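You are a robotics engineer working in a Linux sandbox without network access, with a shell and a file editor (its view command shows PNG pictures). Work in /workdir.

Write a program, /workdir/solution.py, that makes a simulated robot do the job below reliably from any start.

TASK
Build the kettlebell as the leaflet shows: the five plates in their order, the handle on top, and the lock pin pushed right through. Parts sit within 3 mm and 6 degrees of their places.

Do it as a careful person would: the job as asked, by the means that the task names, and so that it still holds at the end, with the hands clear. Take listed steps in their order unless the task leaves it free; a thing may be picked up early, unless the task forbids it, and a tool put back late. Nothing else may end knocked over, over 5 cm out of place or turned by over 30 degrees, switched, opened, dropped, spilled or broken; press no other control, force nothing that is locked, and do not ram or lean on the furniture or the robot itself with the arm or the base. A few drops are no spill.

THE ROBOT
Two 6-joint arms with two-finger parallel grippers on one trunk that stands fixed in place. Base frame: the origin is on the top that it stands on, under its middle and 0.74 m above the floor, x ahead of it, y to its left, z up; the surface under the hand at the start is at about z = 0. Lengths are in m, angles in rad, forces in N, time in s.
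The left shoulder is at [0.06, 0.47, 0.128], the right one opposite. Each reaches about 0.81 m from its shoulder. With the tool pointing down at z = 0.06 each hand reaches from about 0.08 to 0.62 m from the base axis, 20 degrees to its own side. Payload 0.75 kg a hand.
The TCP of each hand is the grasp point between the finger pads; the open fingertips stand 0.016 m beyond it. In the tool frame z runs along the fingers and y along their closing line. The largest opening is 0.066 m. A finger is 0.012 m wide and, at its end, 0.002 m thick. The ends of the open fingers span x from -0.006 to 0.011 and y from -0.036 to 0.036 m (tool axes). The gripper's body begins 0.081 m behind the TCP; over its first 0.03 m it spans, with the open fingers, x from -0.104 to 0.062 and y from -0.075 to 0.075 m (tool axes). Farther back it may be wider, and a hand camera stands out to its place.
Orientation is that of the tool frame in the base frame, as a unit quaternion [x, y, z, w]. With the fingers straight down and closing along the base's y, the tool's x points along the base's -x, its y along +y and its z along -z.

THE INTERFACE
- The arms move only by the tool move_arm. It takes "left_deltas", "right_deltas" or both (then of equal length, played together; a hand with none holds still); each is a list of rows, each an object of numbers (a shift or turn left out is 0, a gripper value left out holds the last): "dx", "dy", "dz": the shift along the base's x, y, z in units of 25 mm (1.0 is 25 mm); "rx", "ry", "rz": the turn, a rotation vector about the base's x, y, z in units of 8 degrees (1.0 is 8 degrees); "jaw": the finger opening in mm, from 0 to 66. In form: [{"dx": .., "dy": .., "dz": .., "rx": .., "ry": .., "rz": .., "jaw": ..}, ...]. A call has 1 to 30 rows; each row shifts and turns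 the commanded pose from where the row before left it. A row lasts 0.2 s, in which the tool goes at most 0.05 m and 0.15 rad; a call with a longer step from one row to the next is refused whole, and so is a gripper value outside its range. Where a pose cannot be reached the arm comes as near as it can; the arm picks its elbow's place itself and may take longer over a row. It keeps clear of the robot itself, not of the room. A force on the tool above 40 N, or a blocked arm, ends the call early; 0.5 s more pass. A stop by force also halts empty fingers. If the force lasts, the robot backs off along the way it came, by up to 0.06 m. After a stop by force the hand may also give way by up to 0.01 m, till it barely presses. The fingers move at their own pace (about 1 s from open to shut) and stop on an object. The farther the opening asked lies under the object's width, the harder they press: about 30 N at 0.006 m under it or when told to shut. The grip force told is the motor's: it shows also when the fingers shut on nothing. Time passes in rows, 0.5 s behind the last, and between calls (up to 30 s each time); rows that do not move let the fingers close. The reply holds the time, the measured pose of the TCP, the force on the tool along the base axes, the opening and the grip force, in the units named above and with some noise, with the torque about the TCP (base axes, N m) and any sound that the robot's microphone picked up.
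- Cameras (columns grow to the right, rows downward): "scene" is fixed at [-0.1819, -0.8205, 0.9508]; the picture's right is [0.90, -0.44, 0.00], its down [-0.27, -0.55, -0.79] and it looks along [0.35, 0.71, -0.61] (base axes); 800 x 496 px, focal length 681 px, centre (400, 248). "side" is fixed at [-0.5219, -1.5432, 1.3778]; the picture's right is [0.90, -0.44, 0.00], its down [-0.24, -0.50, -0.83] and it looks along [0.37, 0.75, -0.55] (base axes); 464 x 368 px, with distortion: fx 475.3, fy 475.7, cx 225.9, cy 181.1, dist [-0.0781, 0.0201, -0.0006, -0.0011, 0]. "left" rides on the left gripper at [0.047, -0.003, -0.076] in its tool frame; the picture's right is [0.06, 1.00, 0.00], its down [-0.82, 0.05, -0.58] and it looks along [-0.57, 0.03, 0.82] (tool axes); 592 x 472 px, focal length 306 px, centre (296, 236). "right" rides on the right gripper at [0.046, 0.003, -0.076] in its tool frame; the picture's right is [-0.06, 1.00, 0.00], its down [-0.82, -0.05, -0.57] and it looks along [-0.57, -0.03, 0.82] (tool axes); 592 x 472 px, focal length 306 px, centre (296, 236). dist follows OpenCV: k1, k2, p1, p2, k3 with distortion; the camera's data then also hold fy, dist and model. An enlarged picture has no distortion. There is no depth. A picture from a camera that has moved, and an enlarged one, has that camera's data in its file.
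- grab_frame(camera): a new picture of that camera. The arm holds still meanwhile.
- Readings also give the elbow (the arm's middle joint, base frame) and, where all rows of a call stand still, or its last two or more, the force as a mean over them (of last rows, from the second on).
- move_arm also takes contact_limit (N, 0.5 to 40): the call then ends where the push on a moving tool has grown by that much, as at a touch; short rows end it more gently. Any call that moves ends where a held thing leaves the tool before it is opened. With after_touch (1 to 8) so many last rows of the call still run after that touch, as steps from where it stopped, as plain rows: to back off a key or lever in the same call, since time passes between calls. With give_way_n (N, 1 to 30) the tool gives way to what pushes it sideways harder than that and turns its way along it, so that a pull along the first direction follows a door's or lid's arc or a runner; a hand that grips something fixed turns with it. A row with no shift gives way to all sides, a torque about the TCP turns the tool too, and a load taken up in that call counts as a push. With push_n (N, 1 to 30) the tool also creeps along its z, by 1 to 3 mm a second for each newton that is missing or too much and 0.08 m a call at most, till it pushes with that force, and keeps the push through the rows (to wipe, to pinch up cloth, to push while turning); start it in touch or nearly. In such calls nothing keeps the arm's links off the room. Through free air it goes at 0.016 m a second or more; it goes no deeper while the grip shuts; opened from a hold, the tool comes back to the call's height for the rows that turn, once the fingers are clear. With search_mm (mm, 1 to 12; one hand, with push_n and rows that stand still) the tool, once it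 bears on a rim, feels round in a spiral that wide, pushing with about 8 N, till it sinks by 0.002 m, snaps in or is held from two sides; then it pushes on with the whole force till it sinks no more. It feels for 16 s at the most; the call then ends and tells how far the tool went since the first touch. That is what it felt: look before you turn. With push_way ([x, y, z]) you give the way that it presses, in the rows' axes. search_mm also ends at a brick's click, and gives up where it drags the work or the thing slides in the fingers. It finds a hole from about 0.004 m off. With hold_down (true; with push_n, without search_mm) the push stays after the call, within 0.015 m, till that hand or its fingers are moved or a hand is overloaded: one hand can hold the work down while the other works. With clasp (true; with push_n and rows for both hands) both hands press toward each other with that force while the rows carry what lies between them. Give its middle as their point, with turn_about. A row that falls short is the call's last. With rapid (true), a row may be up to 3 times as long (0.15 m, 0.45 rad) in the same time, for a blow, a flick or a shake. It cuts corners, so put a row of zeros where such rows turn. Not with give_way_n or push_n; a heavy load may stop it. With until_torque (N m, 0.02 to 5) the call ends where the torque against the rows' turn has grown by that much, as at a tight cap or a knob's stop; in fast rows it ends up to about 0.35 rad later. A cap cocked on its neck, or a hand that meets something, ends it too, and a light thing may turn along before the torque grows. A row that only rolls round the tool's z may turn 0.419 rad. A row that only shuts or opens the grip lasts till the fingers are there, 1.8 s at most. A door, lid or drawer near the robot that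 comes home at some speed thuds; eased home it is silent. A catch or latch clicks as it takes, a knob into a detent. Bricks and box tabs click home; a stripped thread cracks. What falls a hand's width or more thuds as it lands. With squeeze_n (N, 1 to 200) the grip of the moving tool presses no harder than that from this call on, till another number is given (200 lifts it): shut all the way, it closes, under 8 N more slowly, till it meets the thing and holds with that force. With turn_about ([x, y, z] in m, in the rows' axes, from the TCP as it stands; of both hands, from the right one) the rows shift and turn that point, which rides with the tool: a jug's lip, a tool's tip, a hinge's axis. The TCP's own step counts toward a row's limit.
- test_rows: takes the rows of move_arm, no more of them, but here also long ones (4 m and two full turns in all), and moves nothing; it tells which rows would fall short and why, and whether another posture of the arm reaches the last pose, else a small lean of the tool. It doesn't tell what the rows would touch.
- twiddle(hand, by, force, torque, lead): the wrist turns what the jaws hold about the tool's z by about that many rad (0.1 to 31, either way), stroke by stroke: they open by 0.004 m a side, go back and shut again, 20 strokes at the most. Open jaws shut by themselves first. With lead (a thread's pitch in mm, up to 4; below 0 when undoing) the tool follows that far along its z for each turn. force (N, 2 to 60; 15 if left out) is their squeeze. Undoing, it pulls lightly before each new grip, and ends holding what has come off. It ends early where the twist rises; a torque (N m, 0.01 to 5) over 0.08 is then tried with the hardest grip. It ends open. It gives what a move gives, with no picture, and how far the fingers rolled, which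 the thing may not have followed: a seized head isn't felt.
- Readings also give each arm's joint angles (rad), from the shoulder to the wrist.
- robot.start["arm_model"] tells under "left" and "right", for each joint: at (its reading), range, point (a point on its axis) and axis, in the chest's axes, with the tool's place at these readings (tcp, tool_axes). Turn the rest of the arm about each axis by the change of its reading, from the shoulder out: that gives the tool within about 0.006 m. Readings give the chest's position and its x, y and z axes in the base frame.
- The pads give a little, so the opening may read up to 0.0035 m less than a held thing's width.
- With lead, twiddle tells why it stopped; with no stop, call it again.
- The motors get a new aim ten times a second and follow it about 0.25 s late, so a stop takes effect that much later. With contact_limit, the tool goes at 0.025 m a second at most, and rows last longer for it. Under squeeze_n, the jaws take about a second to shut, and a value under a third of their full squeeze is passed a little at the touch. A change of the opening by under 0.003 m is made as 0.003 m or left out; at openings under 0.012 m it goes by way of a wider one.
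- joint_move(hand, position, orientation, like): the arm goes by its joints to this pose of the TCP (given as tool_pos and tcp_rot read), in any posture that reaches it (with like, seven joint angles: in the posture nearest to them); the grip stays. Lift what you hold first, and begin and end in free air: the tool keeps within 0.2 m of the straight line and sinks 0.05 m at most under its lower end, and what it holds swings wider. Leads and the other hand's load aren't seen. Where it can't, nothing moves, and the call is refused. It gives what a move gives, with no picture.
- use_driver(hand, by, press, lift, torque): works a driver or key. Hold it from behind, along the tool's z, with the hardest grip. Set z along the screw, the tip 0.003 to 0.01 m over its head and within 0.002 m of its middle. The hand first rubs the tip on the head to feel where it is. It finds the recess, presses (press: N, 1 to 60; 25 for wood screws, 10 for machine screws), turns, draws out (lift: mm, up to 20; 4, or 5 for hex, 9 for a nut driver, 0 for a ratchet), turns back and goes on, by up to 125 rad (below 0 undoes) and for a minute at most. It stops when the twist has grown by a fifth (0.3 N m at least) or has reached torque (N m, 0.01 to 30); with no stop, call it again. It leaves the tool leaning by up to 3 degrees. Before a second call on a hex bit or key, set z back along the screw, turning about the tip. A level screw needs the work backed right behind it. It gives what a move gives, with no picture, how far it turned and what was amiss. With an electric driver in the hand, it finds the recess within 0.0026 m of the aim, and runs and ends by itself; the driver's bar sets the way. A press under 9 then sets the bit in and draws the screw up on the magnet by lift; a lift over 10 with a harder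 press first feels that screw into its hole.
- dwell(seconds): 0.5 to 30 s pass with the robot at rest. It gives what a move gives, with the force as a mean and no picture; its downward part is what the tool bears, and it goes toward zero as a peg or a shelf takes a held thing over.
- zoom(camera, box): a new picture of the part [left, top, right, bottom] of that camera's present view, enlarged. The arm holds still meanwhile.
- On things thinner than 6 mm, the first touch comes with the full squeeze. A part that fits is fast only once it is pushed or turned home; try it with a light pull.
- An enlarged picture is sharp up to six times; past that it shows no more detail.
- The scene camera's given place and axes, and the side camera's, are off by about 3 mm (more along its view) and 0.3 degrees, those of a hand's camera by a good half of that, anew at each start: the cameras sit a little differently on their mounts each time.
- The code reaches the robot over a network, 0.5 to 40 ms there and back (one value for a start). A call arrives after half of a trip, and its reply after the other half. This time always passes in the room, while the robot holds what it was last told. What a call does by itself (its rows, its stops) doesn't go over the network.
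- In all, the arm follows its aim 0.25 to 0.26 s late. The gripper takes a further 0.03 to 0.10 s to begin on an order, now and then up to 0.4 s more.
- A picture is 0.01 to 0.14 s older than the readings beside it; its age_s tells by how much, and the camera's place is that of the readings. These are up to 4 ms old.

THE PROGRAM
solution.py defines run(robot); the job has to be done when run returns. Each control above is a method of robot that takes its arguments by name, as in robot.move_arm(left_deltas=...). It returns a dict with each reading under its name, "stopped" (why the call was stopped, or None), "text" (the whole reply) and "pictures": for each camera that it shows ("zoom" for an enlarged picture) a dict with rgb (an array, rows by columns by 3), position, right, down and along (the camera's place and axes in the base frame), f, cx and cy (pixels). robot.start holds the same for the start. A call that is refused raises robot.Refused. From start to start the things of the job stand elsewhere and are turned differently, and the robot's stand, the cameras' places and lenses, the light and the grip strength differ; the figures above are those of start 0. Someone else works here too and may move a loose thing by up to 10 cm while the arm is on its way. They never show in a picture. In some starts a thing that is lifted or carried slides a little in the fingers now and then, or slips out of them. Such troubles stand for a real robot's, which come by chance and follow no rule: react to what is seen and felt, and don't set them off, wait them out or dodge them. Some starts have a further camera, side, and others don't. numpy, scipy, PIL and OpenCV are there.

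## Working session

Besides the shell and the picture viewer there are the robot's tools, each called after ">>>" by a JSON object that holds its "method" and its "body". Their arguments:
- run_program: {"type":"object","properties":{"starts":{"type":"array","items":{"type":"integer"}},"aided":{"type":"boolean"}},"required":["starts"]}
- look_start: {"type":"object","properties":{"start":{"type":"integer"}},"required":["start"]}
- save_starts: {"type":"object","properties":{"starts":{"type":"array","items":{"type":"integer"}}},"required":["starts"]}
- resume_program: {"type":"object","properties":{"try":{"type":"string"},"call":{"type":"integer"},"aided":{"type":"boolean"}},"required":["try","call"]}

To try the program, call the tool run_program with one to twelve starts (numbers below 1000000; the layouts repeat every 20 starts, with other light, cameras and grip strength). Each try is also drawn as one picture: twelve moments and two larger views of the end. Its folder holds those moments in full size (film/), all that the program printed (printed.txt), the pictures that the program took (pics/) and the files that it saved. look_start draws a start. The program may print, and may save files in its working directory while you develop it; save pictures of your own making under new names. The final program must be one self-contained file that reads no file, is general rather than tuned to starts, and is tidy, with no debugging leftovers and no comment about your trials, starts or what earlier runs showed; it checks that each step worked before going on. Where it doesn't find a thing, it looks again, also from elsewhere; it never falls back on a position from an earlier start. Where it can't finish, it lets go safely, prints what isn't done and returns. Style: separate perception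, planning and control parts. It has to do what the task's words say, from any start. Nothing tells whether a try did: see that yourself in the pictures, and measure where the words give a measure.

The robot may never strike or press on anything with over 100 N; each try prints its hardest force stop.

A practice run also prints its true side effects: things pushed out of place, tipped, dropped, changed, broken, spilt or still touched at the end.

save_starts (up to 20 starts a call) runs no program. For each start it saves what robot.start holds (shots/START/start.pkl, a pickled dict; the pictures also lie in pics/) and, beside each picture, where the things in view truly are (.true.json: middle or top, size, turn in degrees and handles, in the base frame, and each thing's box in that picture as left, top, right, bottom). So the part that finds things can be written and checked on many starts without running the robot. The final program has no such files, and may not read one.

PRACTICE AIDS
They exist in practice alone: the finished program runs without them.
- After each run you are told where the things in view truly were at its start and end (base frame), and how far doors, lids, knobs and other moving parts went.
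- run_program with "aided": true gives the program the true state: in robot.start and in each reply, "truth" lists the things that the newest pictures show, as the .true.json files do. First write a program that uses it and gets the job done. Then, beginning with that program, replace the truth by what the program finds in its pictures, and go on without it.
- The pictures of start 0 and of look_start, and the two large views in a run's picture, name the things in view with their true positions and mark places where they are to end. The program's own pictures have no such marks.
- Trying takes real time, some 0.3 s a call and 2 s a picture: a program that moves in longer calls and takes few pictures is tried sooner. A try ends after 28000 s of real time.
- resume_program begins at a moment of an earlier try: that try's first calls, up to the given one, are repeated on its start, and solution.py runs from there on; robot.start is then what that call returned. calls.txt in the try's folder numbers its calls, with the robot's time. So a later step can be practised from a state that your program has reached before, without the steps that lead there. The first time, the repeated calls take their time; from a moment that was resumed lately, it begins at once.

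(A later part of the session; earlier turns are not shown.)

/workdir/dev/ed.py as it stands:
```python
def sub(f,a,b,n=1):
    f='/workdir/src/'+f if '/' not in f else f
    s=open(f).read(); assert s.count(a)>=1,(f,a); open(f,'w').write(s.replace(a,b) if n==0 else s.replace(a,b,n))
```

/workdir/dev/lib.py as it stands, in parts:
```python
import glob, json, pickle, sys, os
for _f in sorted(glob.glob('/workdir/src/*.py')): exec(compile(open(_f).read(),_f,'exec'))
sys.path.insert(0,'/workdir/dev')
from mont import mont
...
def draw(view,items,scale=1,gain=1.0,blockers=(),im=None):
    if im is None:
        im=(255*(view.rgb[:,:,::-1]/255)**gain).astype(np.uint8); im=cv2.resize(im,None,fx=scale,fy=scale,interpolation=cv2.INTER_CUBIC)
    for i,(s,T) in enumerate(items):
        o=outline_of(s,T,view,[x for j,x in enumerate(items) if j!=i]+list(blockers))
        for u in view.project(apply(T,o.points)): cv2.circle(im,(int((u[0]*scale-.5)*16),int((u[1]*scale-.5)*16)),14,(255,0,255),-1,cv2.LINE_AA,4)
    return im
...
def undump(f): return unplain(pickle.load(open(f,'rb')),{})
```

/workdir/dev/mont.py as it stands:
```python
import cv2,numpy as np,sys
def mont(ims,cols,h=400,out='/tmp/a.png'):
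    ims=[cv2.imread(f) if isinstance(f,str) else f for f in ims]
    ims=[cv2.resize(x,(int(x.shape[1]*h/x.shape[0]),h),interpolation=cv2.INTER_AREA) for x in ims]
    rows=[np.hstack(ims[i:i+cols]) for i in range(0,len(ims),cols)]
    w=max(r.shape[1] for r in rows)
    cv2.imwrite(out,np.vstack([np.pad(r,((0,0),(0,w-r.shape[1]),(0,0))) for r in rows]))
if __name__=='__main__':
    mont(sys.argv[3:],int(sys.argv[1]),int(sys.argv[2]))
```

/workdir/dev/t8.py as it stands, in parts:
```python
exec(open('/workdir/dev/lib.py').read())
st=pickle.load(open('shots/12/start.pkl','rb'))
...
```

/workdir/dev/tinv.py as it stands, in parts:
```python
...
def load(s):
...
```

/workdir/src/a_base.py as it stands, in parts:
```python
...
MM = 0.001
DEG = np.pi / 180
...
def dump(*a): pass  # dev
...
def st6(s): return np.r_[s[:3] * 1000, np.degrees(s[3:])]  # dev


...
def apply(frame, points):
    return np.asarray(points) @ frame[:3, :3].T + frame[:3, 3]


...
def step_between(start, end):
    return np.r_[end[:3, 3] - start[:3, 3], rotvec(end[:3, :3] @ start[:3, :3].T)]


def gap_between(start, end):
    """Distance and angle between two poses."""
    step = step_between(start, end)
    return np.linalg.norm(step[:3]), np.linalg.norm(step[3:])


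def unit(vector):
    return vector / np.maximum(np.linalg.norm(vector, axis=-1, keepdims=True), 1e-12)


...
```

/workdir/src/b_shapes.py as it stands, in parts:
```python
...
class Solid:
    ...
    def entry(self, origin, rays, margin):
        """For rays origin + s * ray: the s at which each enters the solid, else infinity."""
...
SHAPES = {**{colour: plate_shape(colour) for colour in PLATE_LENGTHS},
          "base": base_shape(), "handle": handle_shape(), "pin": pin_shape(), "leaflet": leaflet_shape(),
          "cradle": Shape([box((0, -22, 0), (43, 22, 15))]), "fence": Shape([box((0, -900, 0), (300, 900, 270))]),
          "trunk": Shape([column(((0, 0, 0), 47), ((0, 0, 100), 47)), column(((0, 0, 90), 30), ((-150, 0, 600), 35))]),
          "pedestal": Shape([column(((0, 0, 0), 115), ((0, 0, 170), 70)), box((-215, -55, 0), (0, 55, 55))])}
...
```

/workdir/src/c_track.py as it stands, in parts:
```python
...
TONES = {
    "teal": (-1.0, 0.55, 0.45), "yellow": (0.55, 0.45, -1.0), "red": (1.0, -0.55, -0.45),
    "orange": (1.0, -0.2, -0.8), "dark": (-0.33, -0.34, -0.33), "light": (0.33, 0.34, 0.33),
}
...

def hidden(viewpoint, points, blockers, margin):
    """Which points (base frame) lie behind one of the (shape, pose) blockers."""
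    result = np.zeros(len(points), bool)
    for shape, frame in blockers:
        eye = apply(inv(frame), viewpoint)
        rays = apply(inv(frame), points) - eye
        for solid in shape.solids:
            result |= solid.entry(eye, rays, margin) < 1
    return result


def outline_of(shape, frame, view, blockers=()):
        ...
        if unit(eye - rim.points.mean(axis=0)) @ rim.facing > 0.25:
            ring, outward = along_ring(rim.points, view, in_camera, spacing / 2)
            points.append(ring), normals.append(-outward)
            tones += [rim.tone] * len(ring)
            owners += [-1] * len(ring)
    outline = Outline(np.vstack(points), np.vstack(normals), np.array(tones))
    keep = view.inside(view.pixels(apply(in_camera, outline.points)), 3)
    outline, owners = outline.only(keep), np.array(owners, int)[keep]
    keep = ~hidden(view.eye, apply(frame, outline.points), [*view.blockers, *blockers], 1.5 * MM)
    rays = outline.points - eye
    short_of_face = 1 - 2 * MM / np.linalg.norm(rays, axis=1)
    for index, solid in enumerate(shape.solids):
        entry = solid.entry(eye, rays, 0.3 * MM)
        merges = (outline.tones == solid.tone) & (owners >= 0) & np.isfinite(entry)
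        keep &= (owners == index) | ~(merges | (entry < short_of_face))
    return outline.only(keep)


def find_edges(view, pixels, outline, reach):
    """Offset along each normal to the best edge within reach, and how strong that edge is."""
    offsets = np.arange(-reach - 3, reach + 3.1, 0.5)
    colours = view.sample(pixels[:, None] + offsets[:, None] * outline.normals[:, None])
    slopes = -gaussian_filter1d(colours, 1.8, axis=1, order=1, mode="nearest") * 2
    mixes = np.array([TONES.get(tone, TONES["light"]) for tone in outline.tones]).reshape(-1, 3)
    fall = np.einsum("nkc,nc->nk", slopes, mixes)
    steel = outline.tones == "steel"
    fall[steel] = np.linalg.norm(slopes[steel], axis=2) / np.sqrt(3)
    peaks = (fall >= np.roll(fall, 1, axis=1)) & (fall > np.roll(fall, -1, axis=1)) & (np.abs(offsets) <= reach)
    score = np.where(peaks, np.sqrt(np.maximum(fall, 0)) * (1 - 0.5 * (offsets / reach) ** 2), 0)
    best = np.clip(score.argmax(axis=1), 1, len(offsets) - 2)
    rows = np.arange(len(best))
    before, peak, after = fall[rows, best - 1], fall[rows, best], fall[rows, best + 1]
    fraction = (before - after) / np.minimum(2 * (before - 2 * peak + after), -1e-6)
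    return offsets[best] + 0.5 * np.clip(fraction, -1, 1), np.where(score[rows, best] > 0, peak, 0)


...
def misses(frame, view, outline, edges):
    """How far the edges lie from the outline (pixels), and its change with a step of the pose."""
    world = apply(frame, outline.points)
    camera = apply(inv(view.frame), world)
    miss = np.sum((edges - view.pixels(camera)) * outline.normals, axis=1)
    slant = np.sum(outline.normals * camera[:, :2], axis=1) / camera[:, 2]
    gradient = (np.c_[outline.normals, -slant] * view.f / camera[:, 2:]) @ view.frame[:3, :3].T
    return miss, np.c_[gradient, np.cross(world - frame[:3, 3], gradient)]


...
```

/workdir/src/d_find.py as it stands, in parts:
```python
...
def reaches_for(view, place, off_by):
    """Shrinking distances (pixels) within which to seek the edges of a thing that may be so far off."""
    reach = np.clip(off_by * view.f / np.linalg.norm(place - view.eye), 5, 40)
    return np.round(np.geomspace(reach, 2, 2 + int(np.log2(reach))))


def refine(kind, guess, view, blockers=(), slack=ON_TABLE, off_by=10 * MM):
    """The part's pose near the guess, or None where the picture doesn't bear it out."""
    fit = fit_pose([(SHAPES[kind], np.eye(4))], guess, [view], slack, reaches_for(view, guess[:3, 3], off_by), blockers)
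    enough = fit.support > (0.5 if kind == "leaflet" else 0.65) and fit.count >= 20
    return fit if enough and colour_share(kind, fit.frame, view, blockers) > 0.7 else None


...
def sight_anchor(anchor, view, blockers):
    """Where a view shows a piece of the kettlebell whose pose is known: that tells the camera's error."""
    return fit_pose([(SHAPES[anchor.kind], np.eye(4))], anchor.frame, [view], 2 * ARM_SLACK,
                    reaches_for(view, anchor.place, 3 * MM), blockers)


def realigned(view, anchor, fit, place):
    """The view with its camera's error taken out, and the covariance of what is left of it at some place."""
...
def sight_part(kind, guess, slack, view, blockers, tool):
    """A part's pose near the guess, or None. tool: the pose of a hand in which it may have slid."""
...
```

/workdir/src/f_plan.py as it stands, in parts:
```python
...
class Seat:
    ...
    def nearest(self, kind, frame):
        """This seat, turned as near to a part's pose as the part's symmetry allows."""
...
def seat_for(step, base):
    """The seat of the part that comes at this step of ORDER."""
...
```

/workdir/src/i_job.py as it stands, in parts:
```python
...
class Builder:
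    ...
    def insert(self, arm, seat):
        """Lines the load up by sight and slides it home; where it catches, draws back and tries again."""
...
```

```bash
cd /workdir && cp -r src /tmp/src_025 && cat > dev/tsight.py <<'EOF'
"""Replays dumped sights; prints support and step from the guess."""
import sys
SRC=sys.argv[1]
exec(open('/workdir/dev/lib.py').read().replace('/workdir/src/',SRC+'/'))
out={}
for f in sorted(glob.glob(sys.argv[2])):
    thing,view,kb,others,anch,tool,exp=undump(f)
    if tool is None and thing.doubt==0: continue
    fit=refine(thing.kind,exp[0],view,[o.body for o in others],exp[1],4*MM)
    out[f]=(thing.kind,view.f,fit and (fit.support,fit.count,fit.frame))
pickle.dump(out,open(sys.argv[3],'wb'))
EOF
cat > /tmp/e.py <<'EOF'
import sys; sys.path.insert(0,'/workdir/dev')
from ed import sub
sub('c_track.py','''    "teal": (-1.0, 0.55, 0.45), "yellow": (0.55, 0.45, -1.0), "red": (1.0, -0.55, -0.45),
''','''    "teal": (-1.0, 0.55, 0.45), "yellow": (0.7, 0.3, -1.0), "red": (1.0, -0.55, -0.45),
''')
sub('c_track.py','''    peaks = (fall >= np.roll(fall, 1, axis=1)) & (fall > np.roll(fall, -1, axis=1)) & (np.abs(offsets) <= reach)
''','''    peaks = (fall >= np.roll(fall, 1, axis=1)) & (fall > np.roll(fall, -1, axis=1)) & (np.abs(offsets) <= reach)
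    inner = np.roll(colours - colours.mean(axis=2, keepdims=True), 4, axis=1)
    right_hue = np.einsum("nkc,nc->nk", unit(inner), unit(mixes)) > np.cos(30 * DEG)
    peaks &= right_hue | (np.abs(mixes.sum(axis=1, keepdims=True)) > 0.5)
''')
EOF
python3 /tmp/e.py; export OMP_NUM_THREADS=1; (python3 dev/tsight.py /tmp/src_025 'runs/025_*/sight_*.pkl' /tmp/s0.pkl & python3 dev/tsight.py /workdir/src 'runs/025_*/sight_*.pkl' /tmp/s1.pkl; wait)
cat > dev/cmps.py <<'EOF'
exec(open('/workdir/dev/lib.py').read())
A,B=(pickle.load(open(f,'rb')) for f in sys.argv[1:3])
for k in ('teal','yellow','red','handle','pin'):
    for zoom in (0,1):
        fs=[f for f in A if A[f][0]==k and (A[f][1]>330)==zoom]
        both=[f for f in fs if A[f][2] and B[f][2]]
        if both: print(k,zoom,len(fs),len(both),'support %.3f %.3f'%tuple(np.mean([X_[f][2][0] for f in both]) for X_ in (A,B)),'min %.2f %.2f'%tuple(np.min([X_[f][2][0] for f in both]) for X_ in (A,B)),'median shift %.2f'%np.median([gap_between(A[f][2][2],B[f][2][2])[0]*1000 for f in both]))
        for f in fs:
            a,b=A[f][2],B[f][2]
            if bool(a)!=bool(b) or (a and gap_between(a[2],b[2])[0]>1.5*MM): print('   ',f,a and a[:2],b and b[:2],a and b and st6(step_between(a[2],b[2])))
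EOF
python3 dev/cmps.py /tmp/s0.pkl /tmp/s1.pkl
```

```text
teal 0 31 31 support 0.998 0.998 min 0.94 0.94 median shift 0.00
teal 1 24 24 support 0.987 0.987 min 0.79 0.79 median shift 0.00
yellow 0 40 40 support 0.998 0.998 min 0.96 0.96 median shift 0.02
yellow 1 30 30 support 0.992 0.989 min 0.96 0.93 median shift 0.03
red 0 12 12 support 0.994 0.994 min 0.96 0.96 median shift 0.00
red 1 9 9 support 0.966 0.979 min 0.81 0.93 median shift 0.00
    runs/025_start7/sight_071.pkl (0.812, 203) (0.9328859060402684, 139) [-2.19  8.98 -6.03  1.62 -0.05 -0.52]
handle 0 12 12 support 0.977 0.977 min 0.90 0.90 median shift 0.00
handle 1 9 9 support 0.937 0.937 min 0.89 0.89 median shift 0.00
pin 0 17 17 support 0.899 0.899 min 0.66 0.66 median shift 0.00
pin 1 10 10 support 0.947 0.947 min 0.87 0.87 median shift 0.00
```

```bash
cd /workdir && cat > dev/t7.py <<'EOF'
exec(open('/workdir/dev/lib.py').read())
thing,view,kb,others,anch,tool,exp=undump('runs/025_start7/sight_071.pkl')
a=sight_anchor(kb[0],view,[t.body for t in [thing]+others if t is not kb[0]]); view,sp=realigned(view,kb[0],a,thing.place)
seat=seat_for(2,kb[0].frame).nearest('red',thing.frame)
for g in (exp[0],seat.frame):
  for off in (4,2):
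    fit=refine(thing.kind,g,view,[o.body for o in others],exp[1],off*MM); print(fit.support,fit.count,st6(step_between(seat.frame,fit.frame)),reaches_for(view,g[:3,3],off*MM))
fit=refine(thing.kind,exp[0],view,[o.body for o in others],exp[1],4*MM)
cv2.imwrite('/tmp/b0.png',draw(view,[(SHAPES[thing.kind],fit.frame)],2.5,0.8,[o.body for o in others])[300:1000,300:1100])
cv2.imwrite('/tmp/b1.png',draw(view,[(SHAPES[thing.kind],seat.frame)],2.5,0.8,[o.body for o in others])[300:1000,300:1100])
EOF
export OMP_NUM_THREADS=1; python3 dev/t7.py && python3 dev/mont.py 2 700 /tmp/b0.png /tmp/b1.png
```

```text
0.8565573770491803 209 [-1.08  4.29 -2.08  0.39  0.01 -0.46] [11.  7.  5.  3.  2.]
1.0 128 [-0.44  1.1  -0.26 -0.   -0.16 -0.25] [6. 4. 3. 2.]
0.8688524590163934 212 [-1.1   4.36 -2.13  0.4   0.   -0.46] [11.  7.  5.  3.  2.]
1.0 127 [-0.44  1.16 -0.26 -0.03 -0.14 -0.25] [6. 4. 3. 2.]
```

View /tmp/a.png

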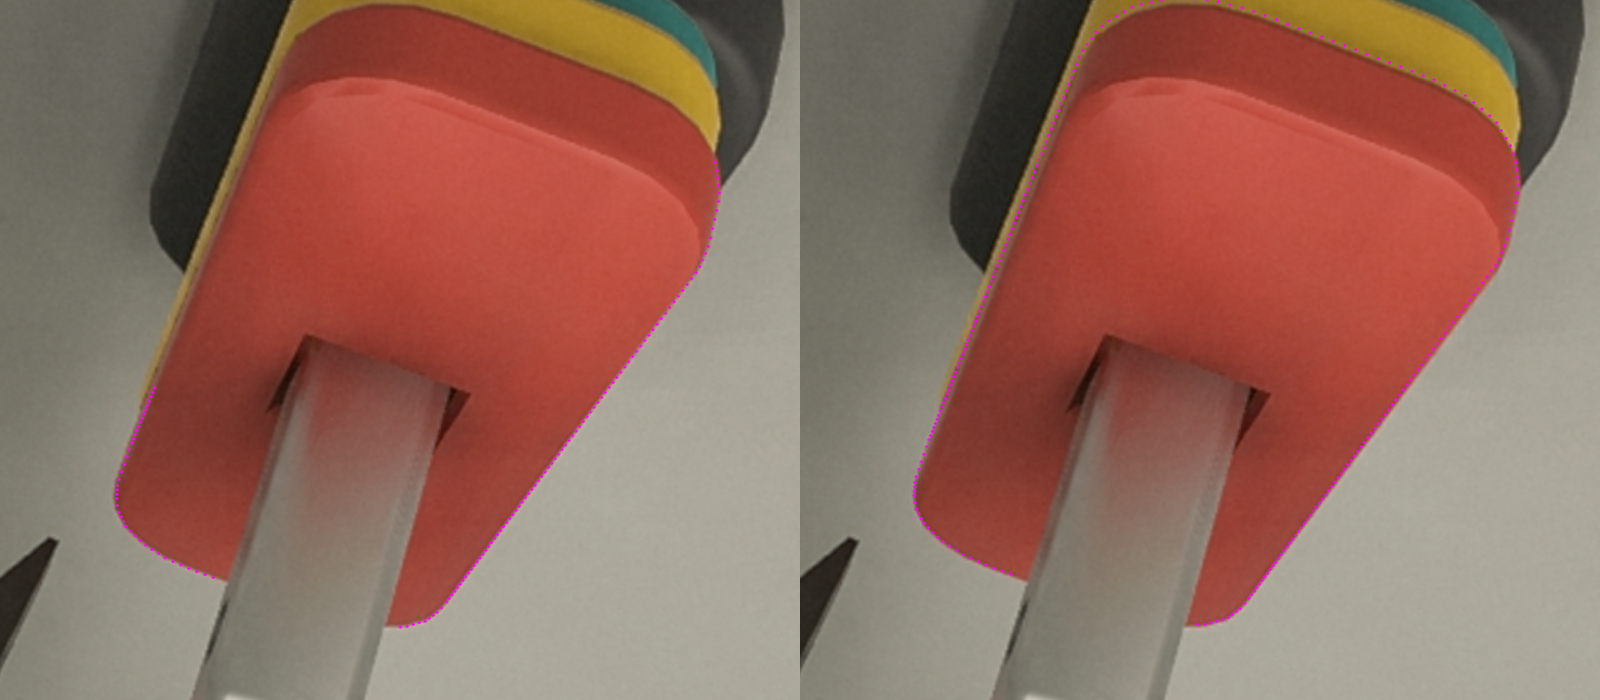

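```bash
cd /workdir && cat > /tmp/e.py <<'EOF'
import sys; sys.path.insert(0,'/workdir/dev')
from ed import sub
sub('c_track.py','''def hidden(viewpoint, points, blockers, margin):
    """Which points (base frame) lie behind one of the (shape, pose) blockers."""
    result = np.zeros(len(points), bool)
''','''def hidden(viewpoint, points, blockers, margin, depth=0.0):
    """Which points (base frame) lie more than `depth` behind one of the (shape, pose) blockers, grown by `margin`."""
    result, limit = np.zeros(len(points), bool), 1 - depth / np.linalg.norm(points - viewpoint, axis=1)
''')
sub('c_track.py','result |= solid.entry(eye, rays, margin) < 1','result |= solid.entry(eye, rays, margin) < limit')
sub('c_track.py','''    keep = ~hidden(view.eye, apply(frame, outline.points), [*view.blockers, *blockers], 1.5 * MM)
''','''    world = apply(frame, outline.points)
    keep = ~(hidden(view.eye, world, view.blockers, 1.5 * MM) | hidden(view.eye, world, blockers, 1 * MM, 6 * MM))
''')
EOF
cp -r src /tmp/src_b; python3 /tmp/e.py
cat > dev/tseat.py <<'EOF'
"""Replays dumped sights of parts that have just been let go on their seats."""
import sys
SRC=sys.argv[1]
exec(open('/workdir/dev/lib.py').read().replace('/workdir/src/',SRC+'/'))
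rows=[]
for f in sorted(glob.glob(sys.argv[2])):
    thing,view,kb,others,anch,tool,exp=undump(f)
    if tool is not None or thing.doubt==0 or not anch: continue
    A=next((t for t in kb if t.kind=='handle'),kb[0])
    a=sight_anchor(A,view,[t.body for t in [thing]+others if t is not A]); zoom=view.f>330; view,sp=realigned(view,A,a,thing.place)
    seat=seat_for(len(kb)-1,kb[0].frame).nearest(thing.kind,thing.frame)
    fit=sight_part(thing.kind,*exp,view,[o.body for o in others],None)
    if fit is None: print(f,'none'); continue
    e=st6(step_between(seat.frame,fit.frame)); rows.append((zoom,np.linalg.norm(e[:3]),abs(e[2]),fit.support,a.support,a.count))
    if np.linalg.norm(e[:3])>1.8: print(f,thing.kind,zoom,'anchor %.2f %d part %.2f %d'%(a.support,a.count,fit.support,fit.count),e)
rows=np.array(rows,float)
for z in (0,1): print(z,(rows[:,0]==z).sum(),rows[rows[:,0]==z].mean(axis=0)[1:])
EOF
export OMP_NUM_THREADS=1; for s in /tmp/src_025 /tmp/src_b /workdir/src; do echo $s; python3 dev/tseat.py $s 'runs/025_*/sight_*.pkl'; done
```

```text
/tmp/src_025
runs/025_start0/sight_116.pkl handle False anchor 0.00 0 part 1.00 65 [ 1.01  1.58 -1.48  0.59 -0.05  0.07]
runs/025_start0/sight_117.pkl handle True anchor 0.96 74 part 0.97 253 [ 1.86 -0.53 -0.38 -0.14  0.07 -0.46]
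runs/025_start12/sight_282.pkl handle True anchor 0.96 73 part 0.96 219 [ 1.46  1.48 -0.58  0.22 -0.01  1.14]
runs/025_start12/sight_300.pkl pin True anchor 0.95 304 part 0.94 74 [-1.76 -0.93 -0.49 -0.04 -0.4   0.38]
runs/025_start7/sight_050.pkl teal True anchor 0.95 303 part 0.79 149 [-0.96  3.69 -2.17  0.57 -1.21 -0.21]
runs/025_start7/sight_071.pkl red True anchor 0.96 229 part 0.81 203 [ 1.33 -6.16  4.74 -1.33 -0.05  0.13]
runs/025_start7/sight_133.pkl handle False anchor 0.00 0 part 1.00 80 [-0.06  0.53 -1.95  0.12  0.02 -0.05]
0 21 [ 1.01  0.56  0.98  0.79 74.57]
1 20 [  1.62   0.67   0.96   0.95 219.25]
/tmp/src_b
runs/025_start0/sight_116.pkl handle False anchor 0.00 0 part 1.00 65 [ 1.01  1.58 -1.48  0.59 -0.05  0.07]
runs/025_start0/sight_117.pkl handle True anchor 0.96 74 part 0.97 253 [ 1.86 -0.53 -0.38 -0.14  0.07 -0.46]
runs/025_start12/sight_282.pkl handle True anchor 0.96 73 part 0.96 219 [ 1.46  1.48 -0.58  0.22 -0.01  1.14]
runs/025_start12/sight_300.pkl pin True anchor 0.95 304 part 0.94 74 [-1.76 -0.93 -0.49 -0.04 -0.4   0.38]
runs/025_start7/sight_050.pkl teal True anchor 0.95 303 part 0.79 149 [-0.96  3.69 -2.17  0.57 -1.21 -0.21]
runs/025_start7/sight_071.pkl red True anchor 0.96 229 part 0.86 209 [-1.08  4.29 -2.08  0.39  0.01 -0.46]
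runs/025_start7/sight_133.pkl handle False anchor 0.00 0 part 1.00 80 [-0.06  0.53 -1.95  0.12  0.02 -0.05]
0 21 [ 1.01  0.57  0.98  0.79 74.57]
1 20 [  1.49   0.55   0.97   0.95 219.25]
/workdir/src
runs/025_start0/sight_116.pkl handle False anchor 0.00 0 part 1.00 67 [ 1.08  2.16 -2.3   0.96  0.09  0.2 ]
runs/025_start0/sight_117.pkl handle True anchor 0.96 89 part 0.97 309 [ 1.77 -0.88 -0.63 -0.12 -0.21 -0.51]
runs/025_start12/sight_282.pkl handle True anchor 0.94 88 part 0.97 276 [ 1.37  1.41 -0.74  0.24 -0.31  1.14]
runs/025_start12/sight_300.pkl pin True anchor 0.94 353 part 0.94 74 [-1.66 -0.83 -0.35 -0.04 -0.39  0.37]
runs/025_start7/sight_050.pkl teal True anchor 0.95 308 part 0.92 182 [-1.05  3.88 -2.44  1.09  0.15 -0.35]
runs/025_start7/sight_071.pkl red True anchor 0.96 235 part 0.89 215 [-1.23  4.79 -2.43  0.47 -0.11 -0.42]
runs/025_start7/sight_133.pkl handle False anchor 0.00 0 part 1.00 80 [-0.06  0.53 -1.95  0.12  0.02 -0.05]
runs/025_start7/sight_148.pkl pin True anchor 0.91 283 part 0.88 67 [-1.6   0.77 -0.52  0.   -0.22 -0.39]
0 21 [ 1.04  0.58  0.99  0.79 83.1 ]
1 20 [  1.52   0.59   0.96   0.95 230.35]
```

```bash
cd /workdir; ls; wc -l src/*.py dev/*.py; cat dev/build.py; diff -rq src /tmp/src_025; diff -rq src /tmp/src_b
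```

```text
dev
pics
runs
shots
solution.py
src
start0
    91 src/a_base.py
   194 src/b_shapes.py
   196 src/c_track.py
   336 src/d_find.py
   152 src/e_kin.py
   425 src/f_plan.py
   137 src/g_arm.py
   247 src/h_bench.py
   275 src/i_job.py
     5 dev/build.py
    24 dev/camfit.py
    10 dev/cmps.py
    55 dev/drops.py
    17 dev/dump.py
     3 dev/ed.py
    31 dev/fit0.py
  1758 dev/good_021.py
    34 dev/kin.py
    23 dev/lagtest.py
    48 dev/lib.py
     9 dev/mont.py
    29 dev/probe_head.py
    79 dev/shapefit.py
    18 dev/t.py
     9 dev/t2.py
    13 dev/t3.py
    14 dev/t4.py
    10 dev/t5.py
    28 dev/t6.py
    10 dev/t7.py
    16 dev/t8.py
    33 dev/tinv.py
    39 dev/tplan.py
    17 dev/tseat.py
    11 dev/tsight.py
   115 dev/x1.py
    10 dev/x10.py
    15 dev/x2.py
    17 dev/x3.py
    40 dev/x4.py
    14 dev/x5.py
    19 dev/x6.py
    43 dev/x7.py
    43 dev/x8.py
    42 dev/x9.py
  4754 total
import glob,sys
extra=sys.argv[1:]
s=''.join(open(f).read() for f in sorted(glob.glob('/workdir/src/*.py'))).rstrip('\n')+'\n'
for f in extra: s+='\n\n'+open(f).read()
open('/workdir/solution.py','w').write(s)
Files src/c_track.py and /tmp/src_025/c_track.py differ
Files src/c_track.py and /tmp/src_b/c_track.py differ
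```

```bash
cd /workdir; cat src/a_base.py src/b_shapes.py src/c_track.py
```

```text
"""Builds the kettlebell: five plates and the handle go over the post, the pin locks them."""
import copy
import functools
import itertools
from dataclasses import dataclass, field, replace

import cv2
import numpy as np
from scipy.ndimage import gaussian_filter1d
from scipy.spatial import ConvexHull
from scipy.spatial.distance import cdist
from scipy.spatial.transform import Rotation

MM = 0.001
DEG = np.pi / 180
X, Y, Z = np.eye(3)
import sys  # dev
np.set_printoptions(precision=1, suppress=True, linewidth=250)  # dev
LOG = []  # dev
def log(*a): print(*a, file=LOG[0] if LOG else sys.stdout)  # dev
def dump(*a): pass  # dev
def six(T): return np.r_[T[:3, 3] * 1000, np.degrees(rotvec(T))]  # dev
def st6(s): return np.r_[s[:3] * 1000, np.degrees(s[3:])]  # dev


# ----------------------------------------------------------------------------------------------
# Geometry: poses are 4 x 4 matrices
# ----------------------------------------------------------------------------------------------

def pose(position=(0, 0, 0), rotation=None):
    result = np.eye(4)
    result[:3, 3] = position
    if rotation is not None:
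        result[:3, :3] = rotation
    return result


def turn(rotvec):
    return cv2.Rodrigues(np.asarray(rotvec, float))[0]


def rotvec(matrix):
    return Rotation.from_matrix(matrix[:3, :3]).as_rotvec()


def spin(axis, angle):
    return pose(rotation=turn(np.asarray(axis) * angle))


def inv(frame):
    return pose(-frame[:3, :3].T @ frame[:3, 3], frame[:3, :3].T)


def apply(frame, points):
    return np.asarray(points) @ frame[:3, :3].T + frame[:3, 3]


def shifted(frame, shift):
    return pose(frame[:3, 3] + shift, frame[:3, :3])


def nudged(frame, step):
    """The frame shifted by step[:3] and turned about its own origin by step[3:]."""
    return pose(frame[:3, 3] + step[:3], turn(step[3:]) @ frame[:3, :3])


def step_between(start, end):
    return np.r_[end[:3, 3] - start[:3, 3], rotvec(end[:3, :3] @ start[:3, :3].T)]


def gap_between(start, end):
    """Distance and angle between two poses."""
    step = step_between(start, end)
    return np.linalg.norm(step[:3]), np.linalg.norm(step[3:])


def unit(vector):
    return vector / np.maximum(np.linalg.norm(vector, axis=-1, keepdims=True), 1e-12)


def heading(frame):
    return np.arctan2(frame[1, 0], frame[0, 0])


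def standing(x, y, yaw, z=0.0):
    return pose((x, y, z), turn(Z * yaw))


def tilt_of(frame):
    return np.arccos(np.clip(frame[2, 2], -1, 1))


# ----------------------------------------------------------------------------------------------
# Shapes of the parts
# ----------------------------------------------------------------------------------------------

class Solid:
    """A convex piece of a part. Its tone names the picture channel in which its outline shows."""

    def __init__(self, vertices, tone=None):
        hull = ConvexHull(vertices)
        self.vertices = hull.points[hull.vertices]
        self.planes = np.unique(np.round(hull.equations, 5), axis=0)
        self.middle = self.vertices.mean(axis=0)
        self.radius = np.linalg.norm(self.vertices - self.middle, axis=1).max()
        self.tone = tone

    def entry(self, origin, rays, margin):
        """For rays origin + s * ray: the s at which each enters the solid, else infinity."""
        slope = rays @ self.planes[:, :3].T
        room = margin - self.planes[:, 3] - self.planes[:, :3] @ origin
        s = room / np.where(np.abs(slope) < 1e-12, 1e-12, slope)
        enter = np.where(slope < 0, s, -np.inf).max(axis=1)
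        leave = np.where(slope >= 0, s, np.inf).min(axis=1)
        return np.where((enter < leave) & (leave > 0), enter, np.inf)

    def distance(self, points):
        return (points @ self.planes[:, :3].T + self.planes[:, 3]).max(axis=1)


@dataclass
class Rim:
    """The edge of a hole, seen while the face that it lies in is turned to the camera."""
    points: np.ndarray
    facing: np.ndarray
    tone: str


@dataclass
class Shape:
    solids: list
    rims: list = field(default_factory=list)


def rounded_rectangle(length, width, radius, z, facets=5):
    arc = np.linspace(0, np.pi / 2, facets + 1)
    corner = np.c_[length / 2 - radius + radius * np.cos(arc), width / 2 - radius + radius * np.sin(arc)]
    ring = np.vstack([corner, corner[::-1] * (-1, 1), -corner, corner[::-1] * (1, -1)])
    return np.c_[ring, np.full(len(ring), z)]


def rounded_block(length, width, radius, bottom, top, edge, tone):
    rings = []
    for angle in np.linspace(0, np.pi / 2, 3):
        inset, drop = edge * (1 - np.cos(angle)), edge * (1 - np.sin(angle))
        for z in (bottom + drop, top - drop):
            rings.append(rounded_rectangle(length - 2 * inset, width - 2 * inset, radius - inset, z))
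    return Solid(np.vstack(rings) * MM, tone)


def circle(centre, axis, radius, facets=24):
    u = unit(np.cross(axis, Y if abs(axis[1]) < 0.9 else X))
    angles = np.linspace(0, 2 * np.pi, facets, endpoint=False)[:, None]
    return np.asarray(centre) + radius * (np.cos(angles) * u + np.sin(angles) * np.cross(axis, u))


def lathed(profile, tone):
    """A solid round the x axis from (x, radius) pairs."""
    return Solid(np.vstack([circle(X * x, X, radius) for x, radius in profile]) * MM, tone)


def tube(path, radius, tone):
    path = np.asarray(path, float)
    ways = unit(np.diff(path, axis=0))
    tangents = unit(np.vstack([ways[:1], ways[:-1] + ways[1:], ways[-1:]]))
    rings = [circle(point, tangent, radius) for point, tangent in zip(path, tangents)]
    return [Solid(np.vstack(pair) * MM, tone) for pair in zip(rings, rings[1:])]


def box(low, high):
    return Solid(np.array(list(itertools.product(*zip(low, high)))) * MM)


ORDER = ("teal", "yellow", "red", "yellow", "teal", "handle", "pin")  # as the leaflet shows
PLATE_LENGTHS = {"teal": 112, "yellow": 128, "red": 138}
MASSES = {"teal": 0.49, "yellow": 0.57, "red": 0.62, "handle": 0.45, "pin": 0.05}  # kg
PLATE_THICKNESS = 13 * MM
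BASE_TOP, POST_TOP = 22 * MM, 116 * MM
BAR_HEIGHT, CROSS_HOLE = 105 * MM, 14 * MM
KNOB_LENGTH, SHAFT_LENGTH = 29 * MM, 64 * MM


def plate_shape(colour):
    return Shape([rounded_block(PLATE_LENGTHS[colour], 56, 16.8, 0, 13, 2.7, colour)])


def base_shape():
    foot = rounded_block(104, 76, 21.8, 1.8, 22, 2.8, "dark")
    post = rounded_block(20.1, 20.1, 3.2, 19, 116, 3.15, "steel")
    return Shape([foot, post], [Rim(circle((0, 10 * s, 102), Y, 5) * MM, s * Y, "light") for s in (1, -1)])


def handle_shape():
    half = [(37.1, 24), (62.3, 57.2), (65.3, 62.7), (66.4, 68.9), (66.6, 81.7), (65.3, 91.8), (61, 99.1),
            (53.9, 103.5), (43.7, 104.9)]
    path = [(x, 0, z) for x, z in half] + [(-x, 0, z) for x, z in half[::-1]]
    block = rounded_block(98.3, 56, 14.1, 0, 28.1, 3.1, "dark")
    return Shape([block] + tube(path, 12.5, "dark"))


def pin_shape():
    """The origin is where the shaft leaves the knob; x points to the tip."""
    knob = lathed([(-29, 8.2), (-28.2, 10.1), (-26.3, 11), (0, 11)], "orange")
    return Shape([knob, lathed([(0, 4), (59.9, 4), (64, 2)], "steel")])


def leaflet_shape():
    """The origin is the middle of the board's lower edge; it leans back along x."""
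    board = [(x + d, y, z) for x, z in ((0, 0), (147, 265)) for y in (-210, 210) for d in (0, 2)]
    prop = [(x, y, z) for x, z in ((10, 0), (193, 0), (140, 230)) for y in (-205, 205)]
    return Shape([Solid(np.array(board) * MM, "light"), Solid(np.array(prop) * MM)])


def column(*discs):
    return Solid(np.vstack([circle(centre, Z, radius, 12) for centre, radius in discs]) * MM)


SHAPES = {**{colour: plate_shape(colour) for colour in PLATE_LENGTHS},
          "base": base_shape(), "handle": handle_shape(), "pin": pin_shape(), "leaflet": leaflet_shape(),
          "cradle": Shape([box((0, -22, 0), (43, 22, 15))]), "fence": Shape([box((0, -900, 0), (300, 900, 270))]),
          "trunk": Shape([column(((0, 0, 0), 47), ((0, 0, 100), 47)), column(((0, 0, 90), 30), ((-150, 0, 600), 35))]),
          "pedestal": Shape([column(((0, 0, 0), 115), ((0, 0, 170), 70)), box((-215, -55, 0), (0, 55, 55))])}


@dataclass(eq=False)
class Thing:
    kind: str
    frame: np.ndarray
    doubt: float = 0.0  # how far off its place may be

    @property
    def body(self):
        return SHAPES[self.kind], self.frame

    @property
    def place(self):
        return self.frame[:3, 3]


def likenesses(kind, frame):
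    """The frames in which a part looks and fits the same."""
    if kind == "pin":
        return [frame @ spin(X, roll) for roll in np.arange(-75, 76, 15) * DEG]
    return [frame, frame @ spin(Z, np.pi)]


def most_alike(kind, frame, other):
    return min(likenesses(kind, frame), key=lambda alike: gap_between(alike, other)[1])


def lowest(kind, frame):
    return min(apply(frame, solid.vertices)[:, 2].min() for solid in SHAPES[kind].solids)


def stance(kind, roll=0, pitch=0):
    """A part tipped by these angles (degrees) and resting on the table, with its origin above (0, 0)."""
    frame = spin(Y, pitch * DEG) @ spin(X, roll * DEG)
    return shifted(frame, -Z * lowest(kind, frame))


def usual_stance(kind):
    """How a thing is laid out: upright, and the pin with its tip raised by the cradle."""
    return stance(kind, pitch=-13) if kind == "pin" else np.eye(4)


def odd_stances(kind):
    """How a part may lie after a fall, also propped on other things."""
    tips = {"pin": [(0, 7), (0, -30), (0, 30)],
            "handle": [(101, 0), (85, 0), (117, 0), (0, 117), (18, 0), (0, 14)]}
    plate = [(0, 0), (14, 0), (28, 0), (50, 0), (90, 0), (0, 9), (0, 20), (0, 38), (0, 60)]
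    return [stance(kind, roll, pitch) for roll, pitch in tips.get(kind, plate)]


def finger_shape(opening):
    """Both fingers in the tool frame."""
    corners = np.array([(-6, 0, 16), (7, 0, 16), (-6, 3, 16), (7, 3, 16), (-18, 17, -18), (18, 17, -18),
                        (-31, 3, -52), (29, 3, -52), (-31, 28, -52), (29, 28, -52),
                        (-24, 4, -80), (22, 4, -80), (-24, 30, -80), (22, 30, -80)]) * MM
    return Shape([Solid((corners + Y * opening / 2) * (1, side, 1)) for side in (1, -1)])


OPEN = 66 * MM
PALM = Shape([box((-24, -77, -108), (24, 77, -80)), box((-42, -35, -240), (34, 35, -100)),
              box((-120, -27, -150), (-40, 27, -100)), box((20, -13, -98), (63, 13, -70))])


# ----------------------------------------------------------------------------------------------
# Perception: pictures, and the fit of a part's outline to the edges in them
# ----------------------------------------------------------------------------------------------

# Mixes of red, green and blue that fall from the inside of an outline to its outside.
TONES = {
    "teal": (-1.0, 0.55, 0.45), "yellow": (0.7, 0.3, -1.0), "red": (1.0, -0.55, -0.45),
    "orange": (1.0, -0.2, -0.8), "dark": (-0.33, -0.34, -0.33), "light": (0.33, 0.34, 0.33),
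}


class View:
    """A picture with its camera; `frame` takes camera coordinates to the base frame."""

    def __init__(self, picture):
        axes = np.array([picture["right"], picture["down"], picture["along"]]).T
        self.frame = pose(picture["position"], Rotation.from_matrix(axes).as_matrix())
        self.f = float(picture["f"])
        self.centre = np.array([picture["cx"], picture["cy"]], float)
        self.rgb = np.asarray(picture["rgb"], np.float32)
        self.size = np.array(self.rgb.shape[1::-1])
        self.blockers = []
        self.hsv = None

    @property
    def eye(self):
        return self.frame[:3, 3]

    def pixels(self, points):
        """Where points given in camera coordinates show."""
        return self.centre + self.f * points[..., :2] / np.maximum(points[..., 2:], 1e-3)

    def project(self, points):
        return self.pixels(apply(inv(self.frame), points))

    def inside(self, pixels, border=0):
        return ((pixels > border) & (pixels < self.size - border)).all(axis=-1)

    def sample(self, pixels):
        grid = (pixels - 0.5).astype(np.float32)
        return cv2.remap(self.rgb, grid[..., 0], grid[..., 1], cv2.INTER_LINEAR, borderMode=cv2.BORDER_REPLICATE)


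@dataclass
class Outline:
    """Points along a part's visible edges (part frame), with the outward way in the picture."""
    points: np.ndarray
    normals: np.ndarray
    tones: np.ndarray

    def only(self, keep):
        return Outline(self.points[keep], self.normals[keep], self.tones[keep])


def along_ring(ring, view, in_camera, spacing):
    """Evenly spaced points on a closed convex ring and their outward normals in the picture."""
    closed = np.vstack([ring, ring[:1]])
    way = np.r_[0, np.cumsum(np.linalg.norm(np.diff(closed, axis=0), axis=1))]
    count = max(16, int(way[-1] / spacing))
    at = (np.arange(count) + 0.5) * way[-1] / count
    points = np.c_[tuple(np.interp(at, way, closed[:, i]) for i in range(3))]
    corners = view.pixels(apply(in_camera, closed))
    sides = np.diff(corners, axis=0)
    sense = np.sign(np.sum(corners[:-1, 0] * sides[:, 1] - corners[:-1, 1] * sides[:, 0]))
    normals = unit(np.c_[sides[:, 1], -sides[:, 0]]) * sense
    return points, normals[np.searchsorted(way, at) - 1]


def hidden(viewpoint, points, blockers, margin, depth=0.0):
    """Which points (base frame) lie more than `depth` behind one of the (shape, pose) blockers, grown by `margin`."""
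    result, limit = np.zeros(len(points), bool), 1 - depth / np.linalg.norm(points - viewpoint, axis=1)
    for shape, frame in blockers:
        eye = apply(inv(frame), viewpoint)
        rays = apply(inv(frame), points) - eye
        for solid in shape.solids:
            result |= solid.entry(eye, rays, margin) < limit
    return result


def outline_of(shape, frame, view, blockers=()):
    in_camera = inv(view.frame) @ frame
    eye = inv(in_camera)[:3, 3]
    spacing = np.clip(4 * np.linalg.norm(eye) / view.f, 0.5 * MM, 6 * MM)
    points, normals, tones, owners = [np.zeros((0, 3))], [np.zeros((0, 2))], [], []
    for index, solid in enumerate(shape.solids):
        corners = apply(in_camera, solid.vertices)
        if solid.tone is None or corners[:, 2].min() < 5 * MM:
            continue
        hull = cv2.convexHull(view.pixels(corners).astype(np.float32), returnPoints=False)[:, 0]
        ring, outward = along_ring(solid.vertices[hull], view, in_camera, spacing)
        points.append(ring), normals.append(outward)
        tones += [solid.tone] * len(ring)
        owners += [index] * len(ring)
    for rim in shape.rims:
        if unit(eye - rim.points.mean(axis=0)) @ rim.facing > 0.25:
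            ring, outward = along_ring(rim.points, view, in_camera, spacing / 2)
            points.append(ring), normals.append(-outward)
            tones += [rim.tone] * len(ring)
            owners += [-1] * len(ring)
    outline = Outline(np.vstack(points), np.vstack(normals), np.array(tones))
    keep = view.inside(view.pixels(apply(in_camera, outline.points)), 3)
    outline, owners = outline.only(keep), np.array(owners, int)[keep]
    world = apply(frame, outline.points)
    keep = ~(hidden(view.eye, world, view.blockers, 1.5 * MM) | hidden(view.eye, world, blockers, 1 * MM, 6 * MM))
    rays = outline.points - eye
    short_of_face = 1 - 2 * MM / np.linalg.norm(rays, axis=1)
    for index, solid in enumerate(shape.solids):
        entry = solid.entry(eye, rays, 0.3 * MM)
        merges = (outline.tones == solid.tone) & (owners >= 0) & np.isfinite(entry)
        keep &= (owners == index) | ~(merges | (entry < short_of_face))
    return outline.only(keep)


def find_edges(view, pixels, outline, reach):
    """Offset along each normal to the best edge within reach, and how strong that edge is."""
    offsets = np.arange(-reach - 3, reach + 3.1, 0.5)
    colours = view.sample(pixels[:, None] + offsets[:, None] * outline.normals[:, None])
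    slopes = -gaussian_filter1d(colours, 1.8, axis=1, order=1, mode="nearest") * 2
    mixes = np.array([TONES.get(tone, TONES["light"]) for tone in outline.tones]).reshape(-1, 3)
    fall = np.einsum("nkc,nc->nk", slopes, mixes)
    steel = outline.tones == "steel"
    fall[steel] = np.linalg.norm(slopes[steel], axis=2) / np.sqrt(3)
    peaks = (fall >= np.roll(fall, 1, axis=1)) & (fall > np.roll(fall, -1, axis=1)) & (np.abs(offsets) <= reach)
    inner = np.roll(colours - colours.mean(axis=2, keepdims=True), 4, axis=1)
    right_hue = np.einsum("nkc,nc->nk", unit(inner), unit(mixes)) > np.cos(30 * DEG)
    peaks &= right_hue | (np.abs(mixes.sum(axis=1, keepdims=True)) > 0.5)
    score = np.where(peaks, np.sqrt(np.maximum(fall, 0)) * (1 - 0.5 * (offsets / reach) ** 2), 0)
    best = np.clip(score.argmax(axis=1), 1, len(offsets) - 2)
    rows = np.arange(len(best))
    before, peak, after = fall[rows, best - 1], fall[rows, best], fall[rows, best + 1]
    fraction = (before - after) / np.minimum(2 * (before - 2 * peak + after), -1e-6)
    return offsets[best] + 0.5 * np.clip(fraction, -1, 1), np.where(score[rows, best] > 0, peak, 0)


@dataclass
class Fit:
    frame: np.ndarray
    total: int  # points of the outline that are in view
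    count: int  # those of them that lie on an edge
    spread: np.ndarray = None  # covariance of a step of the pose

    @property
    def support(self):
        return self.count / max(self.total, 1)

    @property
    def merit(self):
        return self.support ** 2 * np.sqrt(self.count)


def edge_equations(shape, frame, view, blockers, reach, edges=None):
    """Finds the edges near a posed shape. Gives its outline, the edges' places and their weights."""
    outline = outline_of(shape, frame, view, blockers)
    if len(outline.points) == 0:
        return outline, np.zeros((0, 2)), np.zeros(0)
    pixels = view.project(apply(frame, outline.points))
    offsets, strength = find_edges(view, pixels, outline, reach)
    return outline, pixels + offsets[:, None] * outline.normals, np.clip((strength - 1.0) / 4.0, 0, 1)


def misses(frame, view, outline, edges):
    """How far the edges lie from the outline (pixels), and its change with a step of the pose."""
    world = apply(frame, outline.points)
    camera = apply(inv(view.frame), world)
    miss = np.sum((edges - view.pixels(camera)) * outline.normals, axis=1)
    slant = np.sum(outline.normals * camera[:, :2], axis=1) / camera[:, 2]
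    gradient = (np.c_[outline.normals, -slant] * view.f / camera[:, 2:]) @ view.frame[:3, :3].T
    return miss, np.c_[gradient, np.cross(world - frame[:3, 3], gradient)]


def fit_pose(pieces, guess, views, slack, reaches=(12, 6, 3, 2), blockers=()):
    """Fits a rigid group of (shape, pose in the group) pieces to the edges in the views.

    slack: how far the pose may be from the guess, as six standard deviations (m and rad, base axes).
    """
    frame, stiffness = guess, np.diag(1 / np.square(slack))
    for reach in reaches:
        found = []
        for view, (index, (shape, place)) in itertools.product(views, enumerate(pieces)):
            others = [(s, frame @ p) for i, (s, p) in enumerate(pieces) if i != index]
            outline, edges, weights = edge_equations(shape, frame @ place, view, [*blockers, *others], reach)
            outline.points = apply(place, outline.points)
            found.append((view, outline, edges, weights))
        weights = np.concatenate([f[3] for f in found])
        if len(weights) < 12:
            return Fit(frame, 0, 0)
        for width in np.geomspace(reach, max(reach / 3, 0.8), 5):
            miss, slope = (np.concatenate(a) for a in zip(*(misses(frame, *f[:3]) for f in found)))
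            weight = weights / (1 + (miss / width) ** 2) ** 2 / max(1.0, width) ** 2
            normal = slope.T @ (slope * weight[:, None]) + stiffness
            pull = slope.T @ (weight * miss) - stiffness @ step_between(guess, frame)
            frame = nudged(frame, np.linalg.solve(normal, pull))
    on_edge = (np.abs(miss) < 1.2) & (weights > 0.1)
    return Fit(frame, len(on_edge), int(on_edge.sum()), np.linalg.inv(normal))
```

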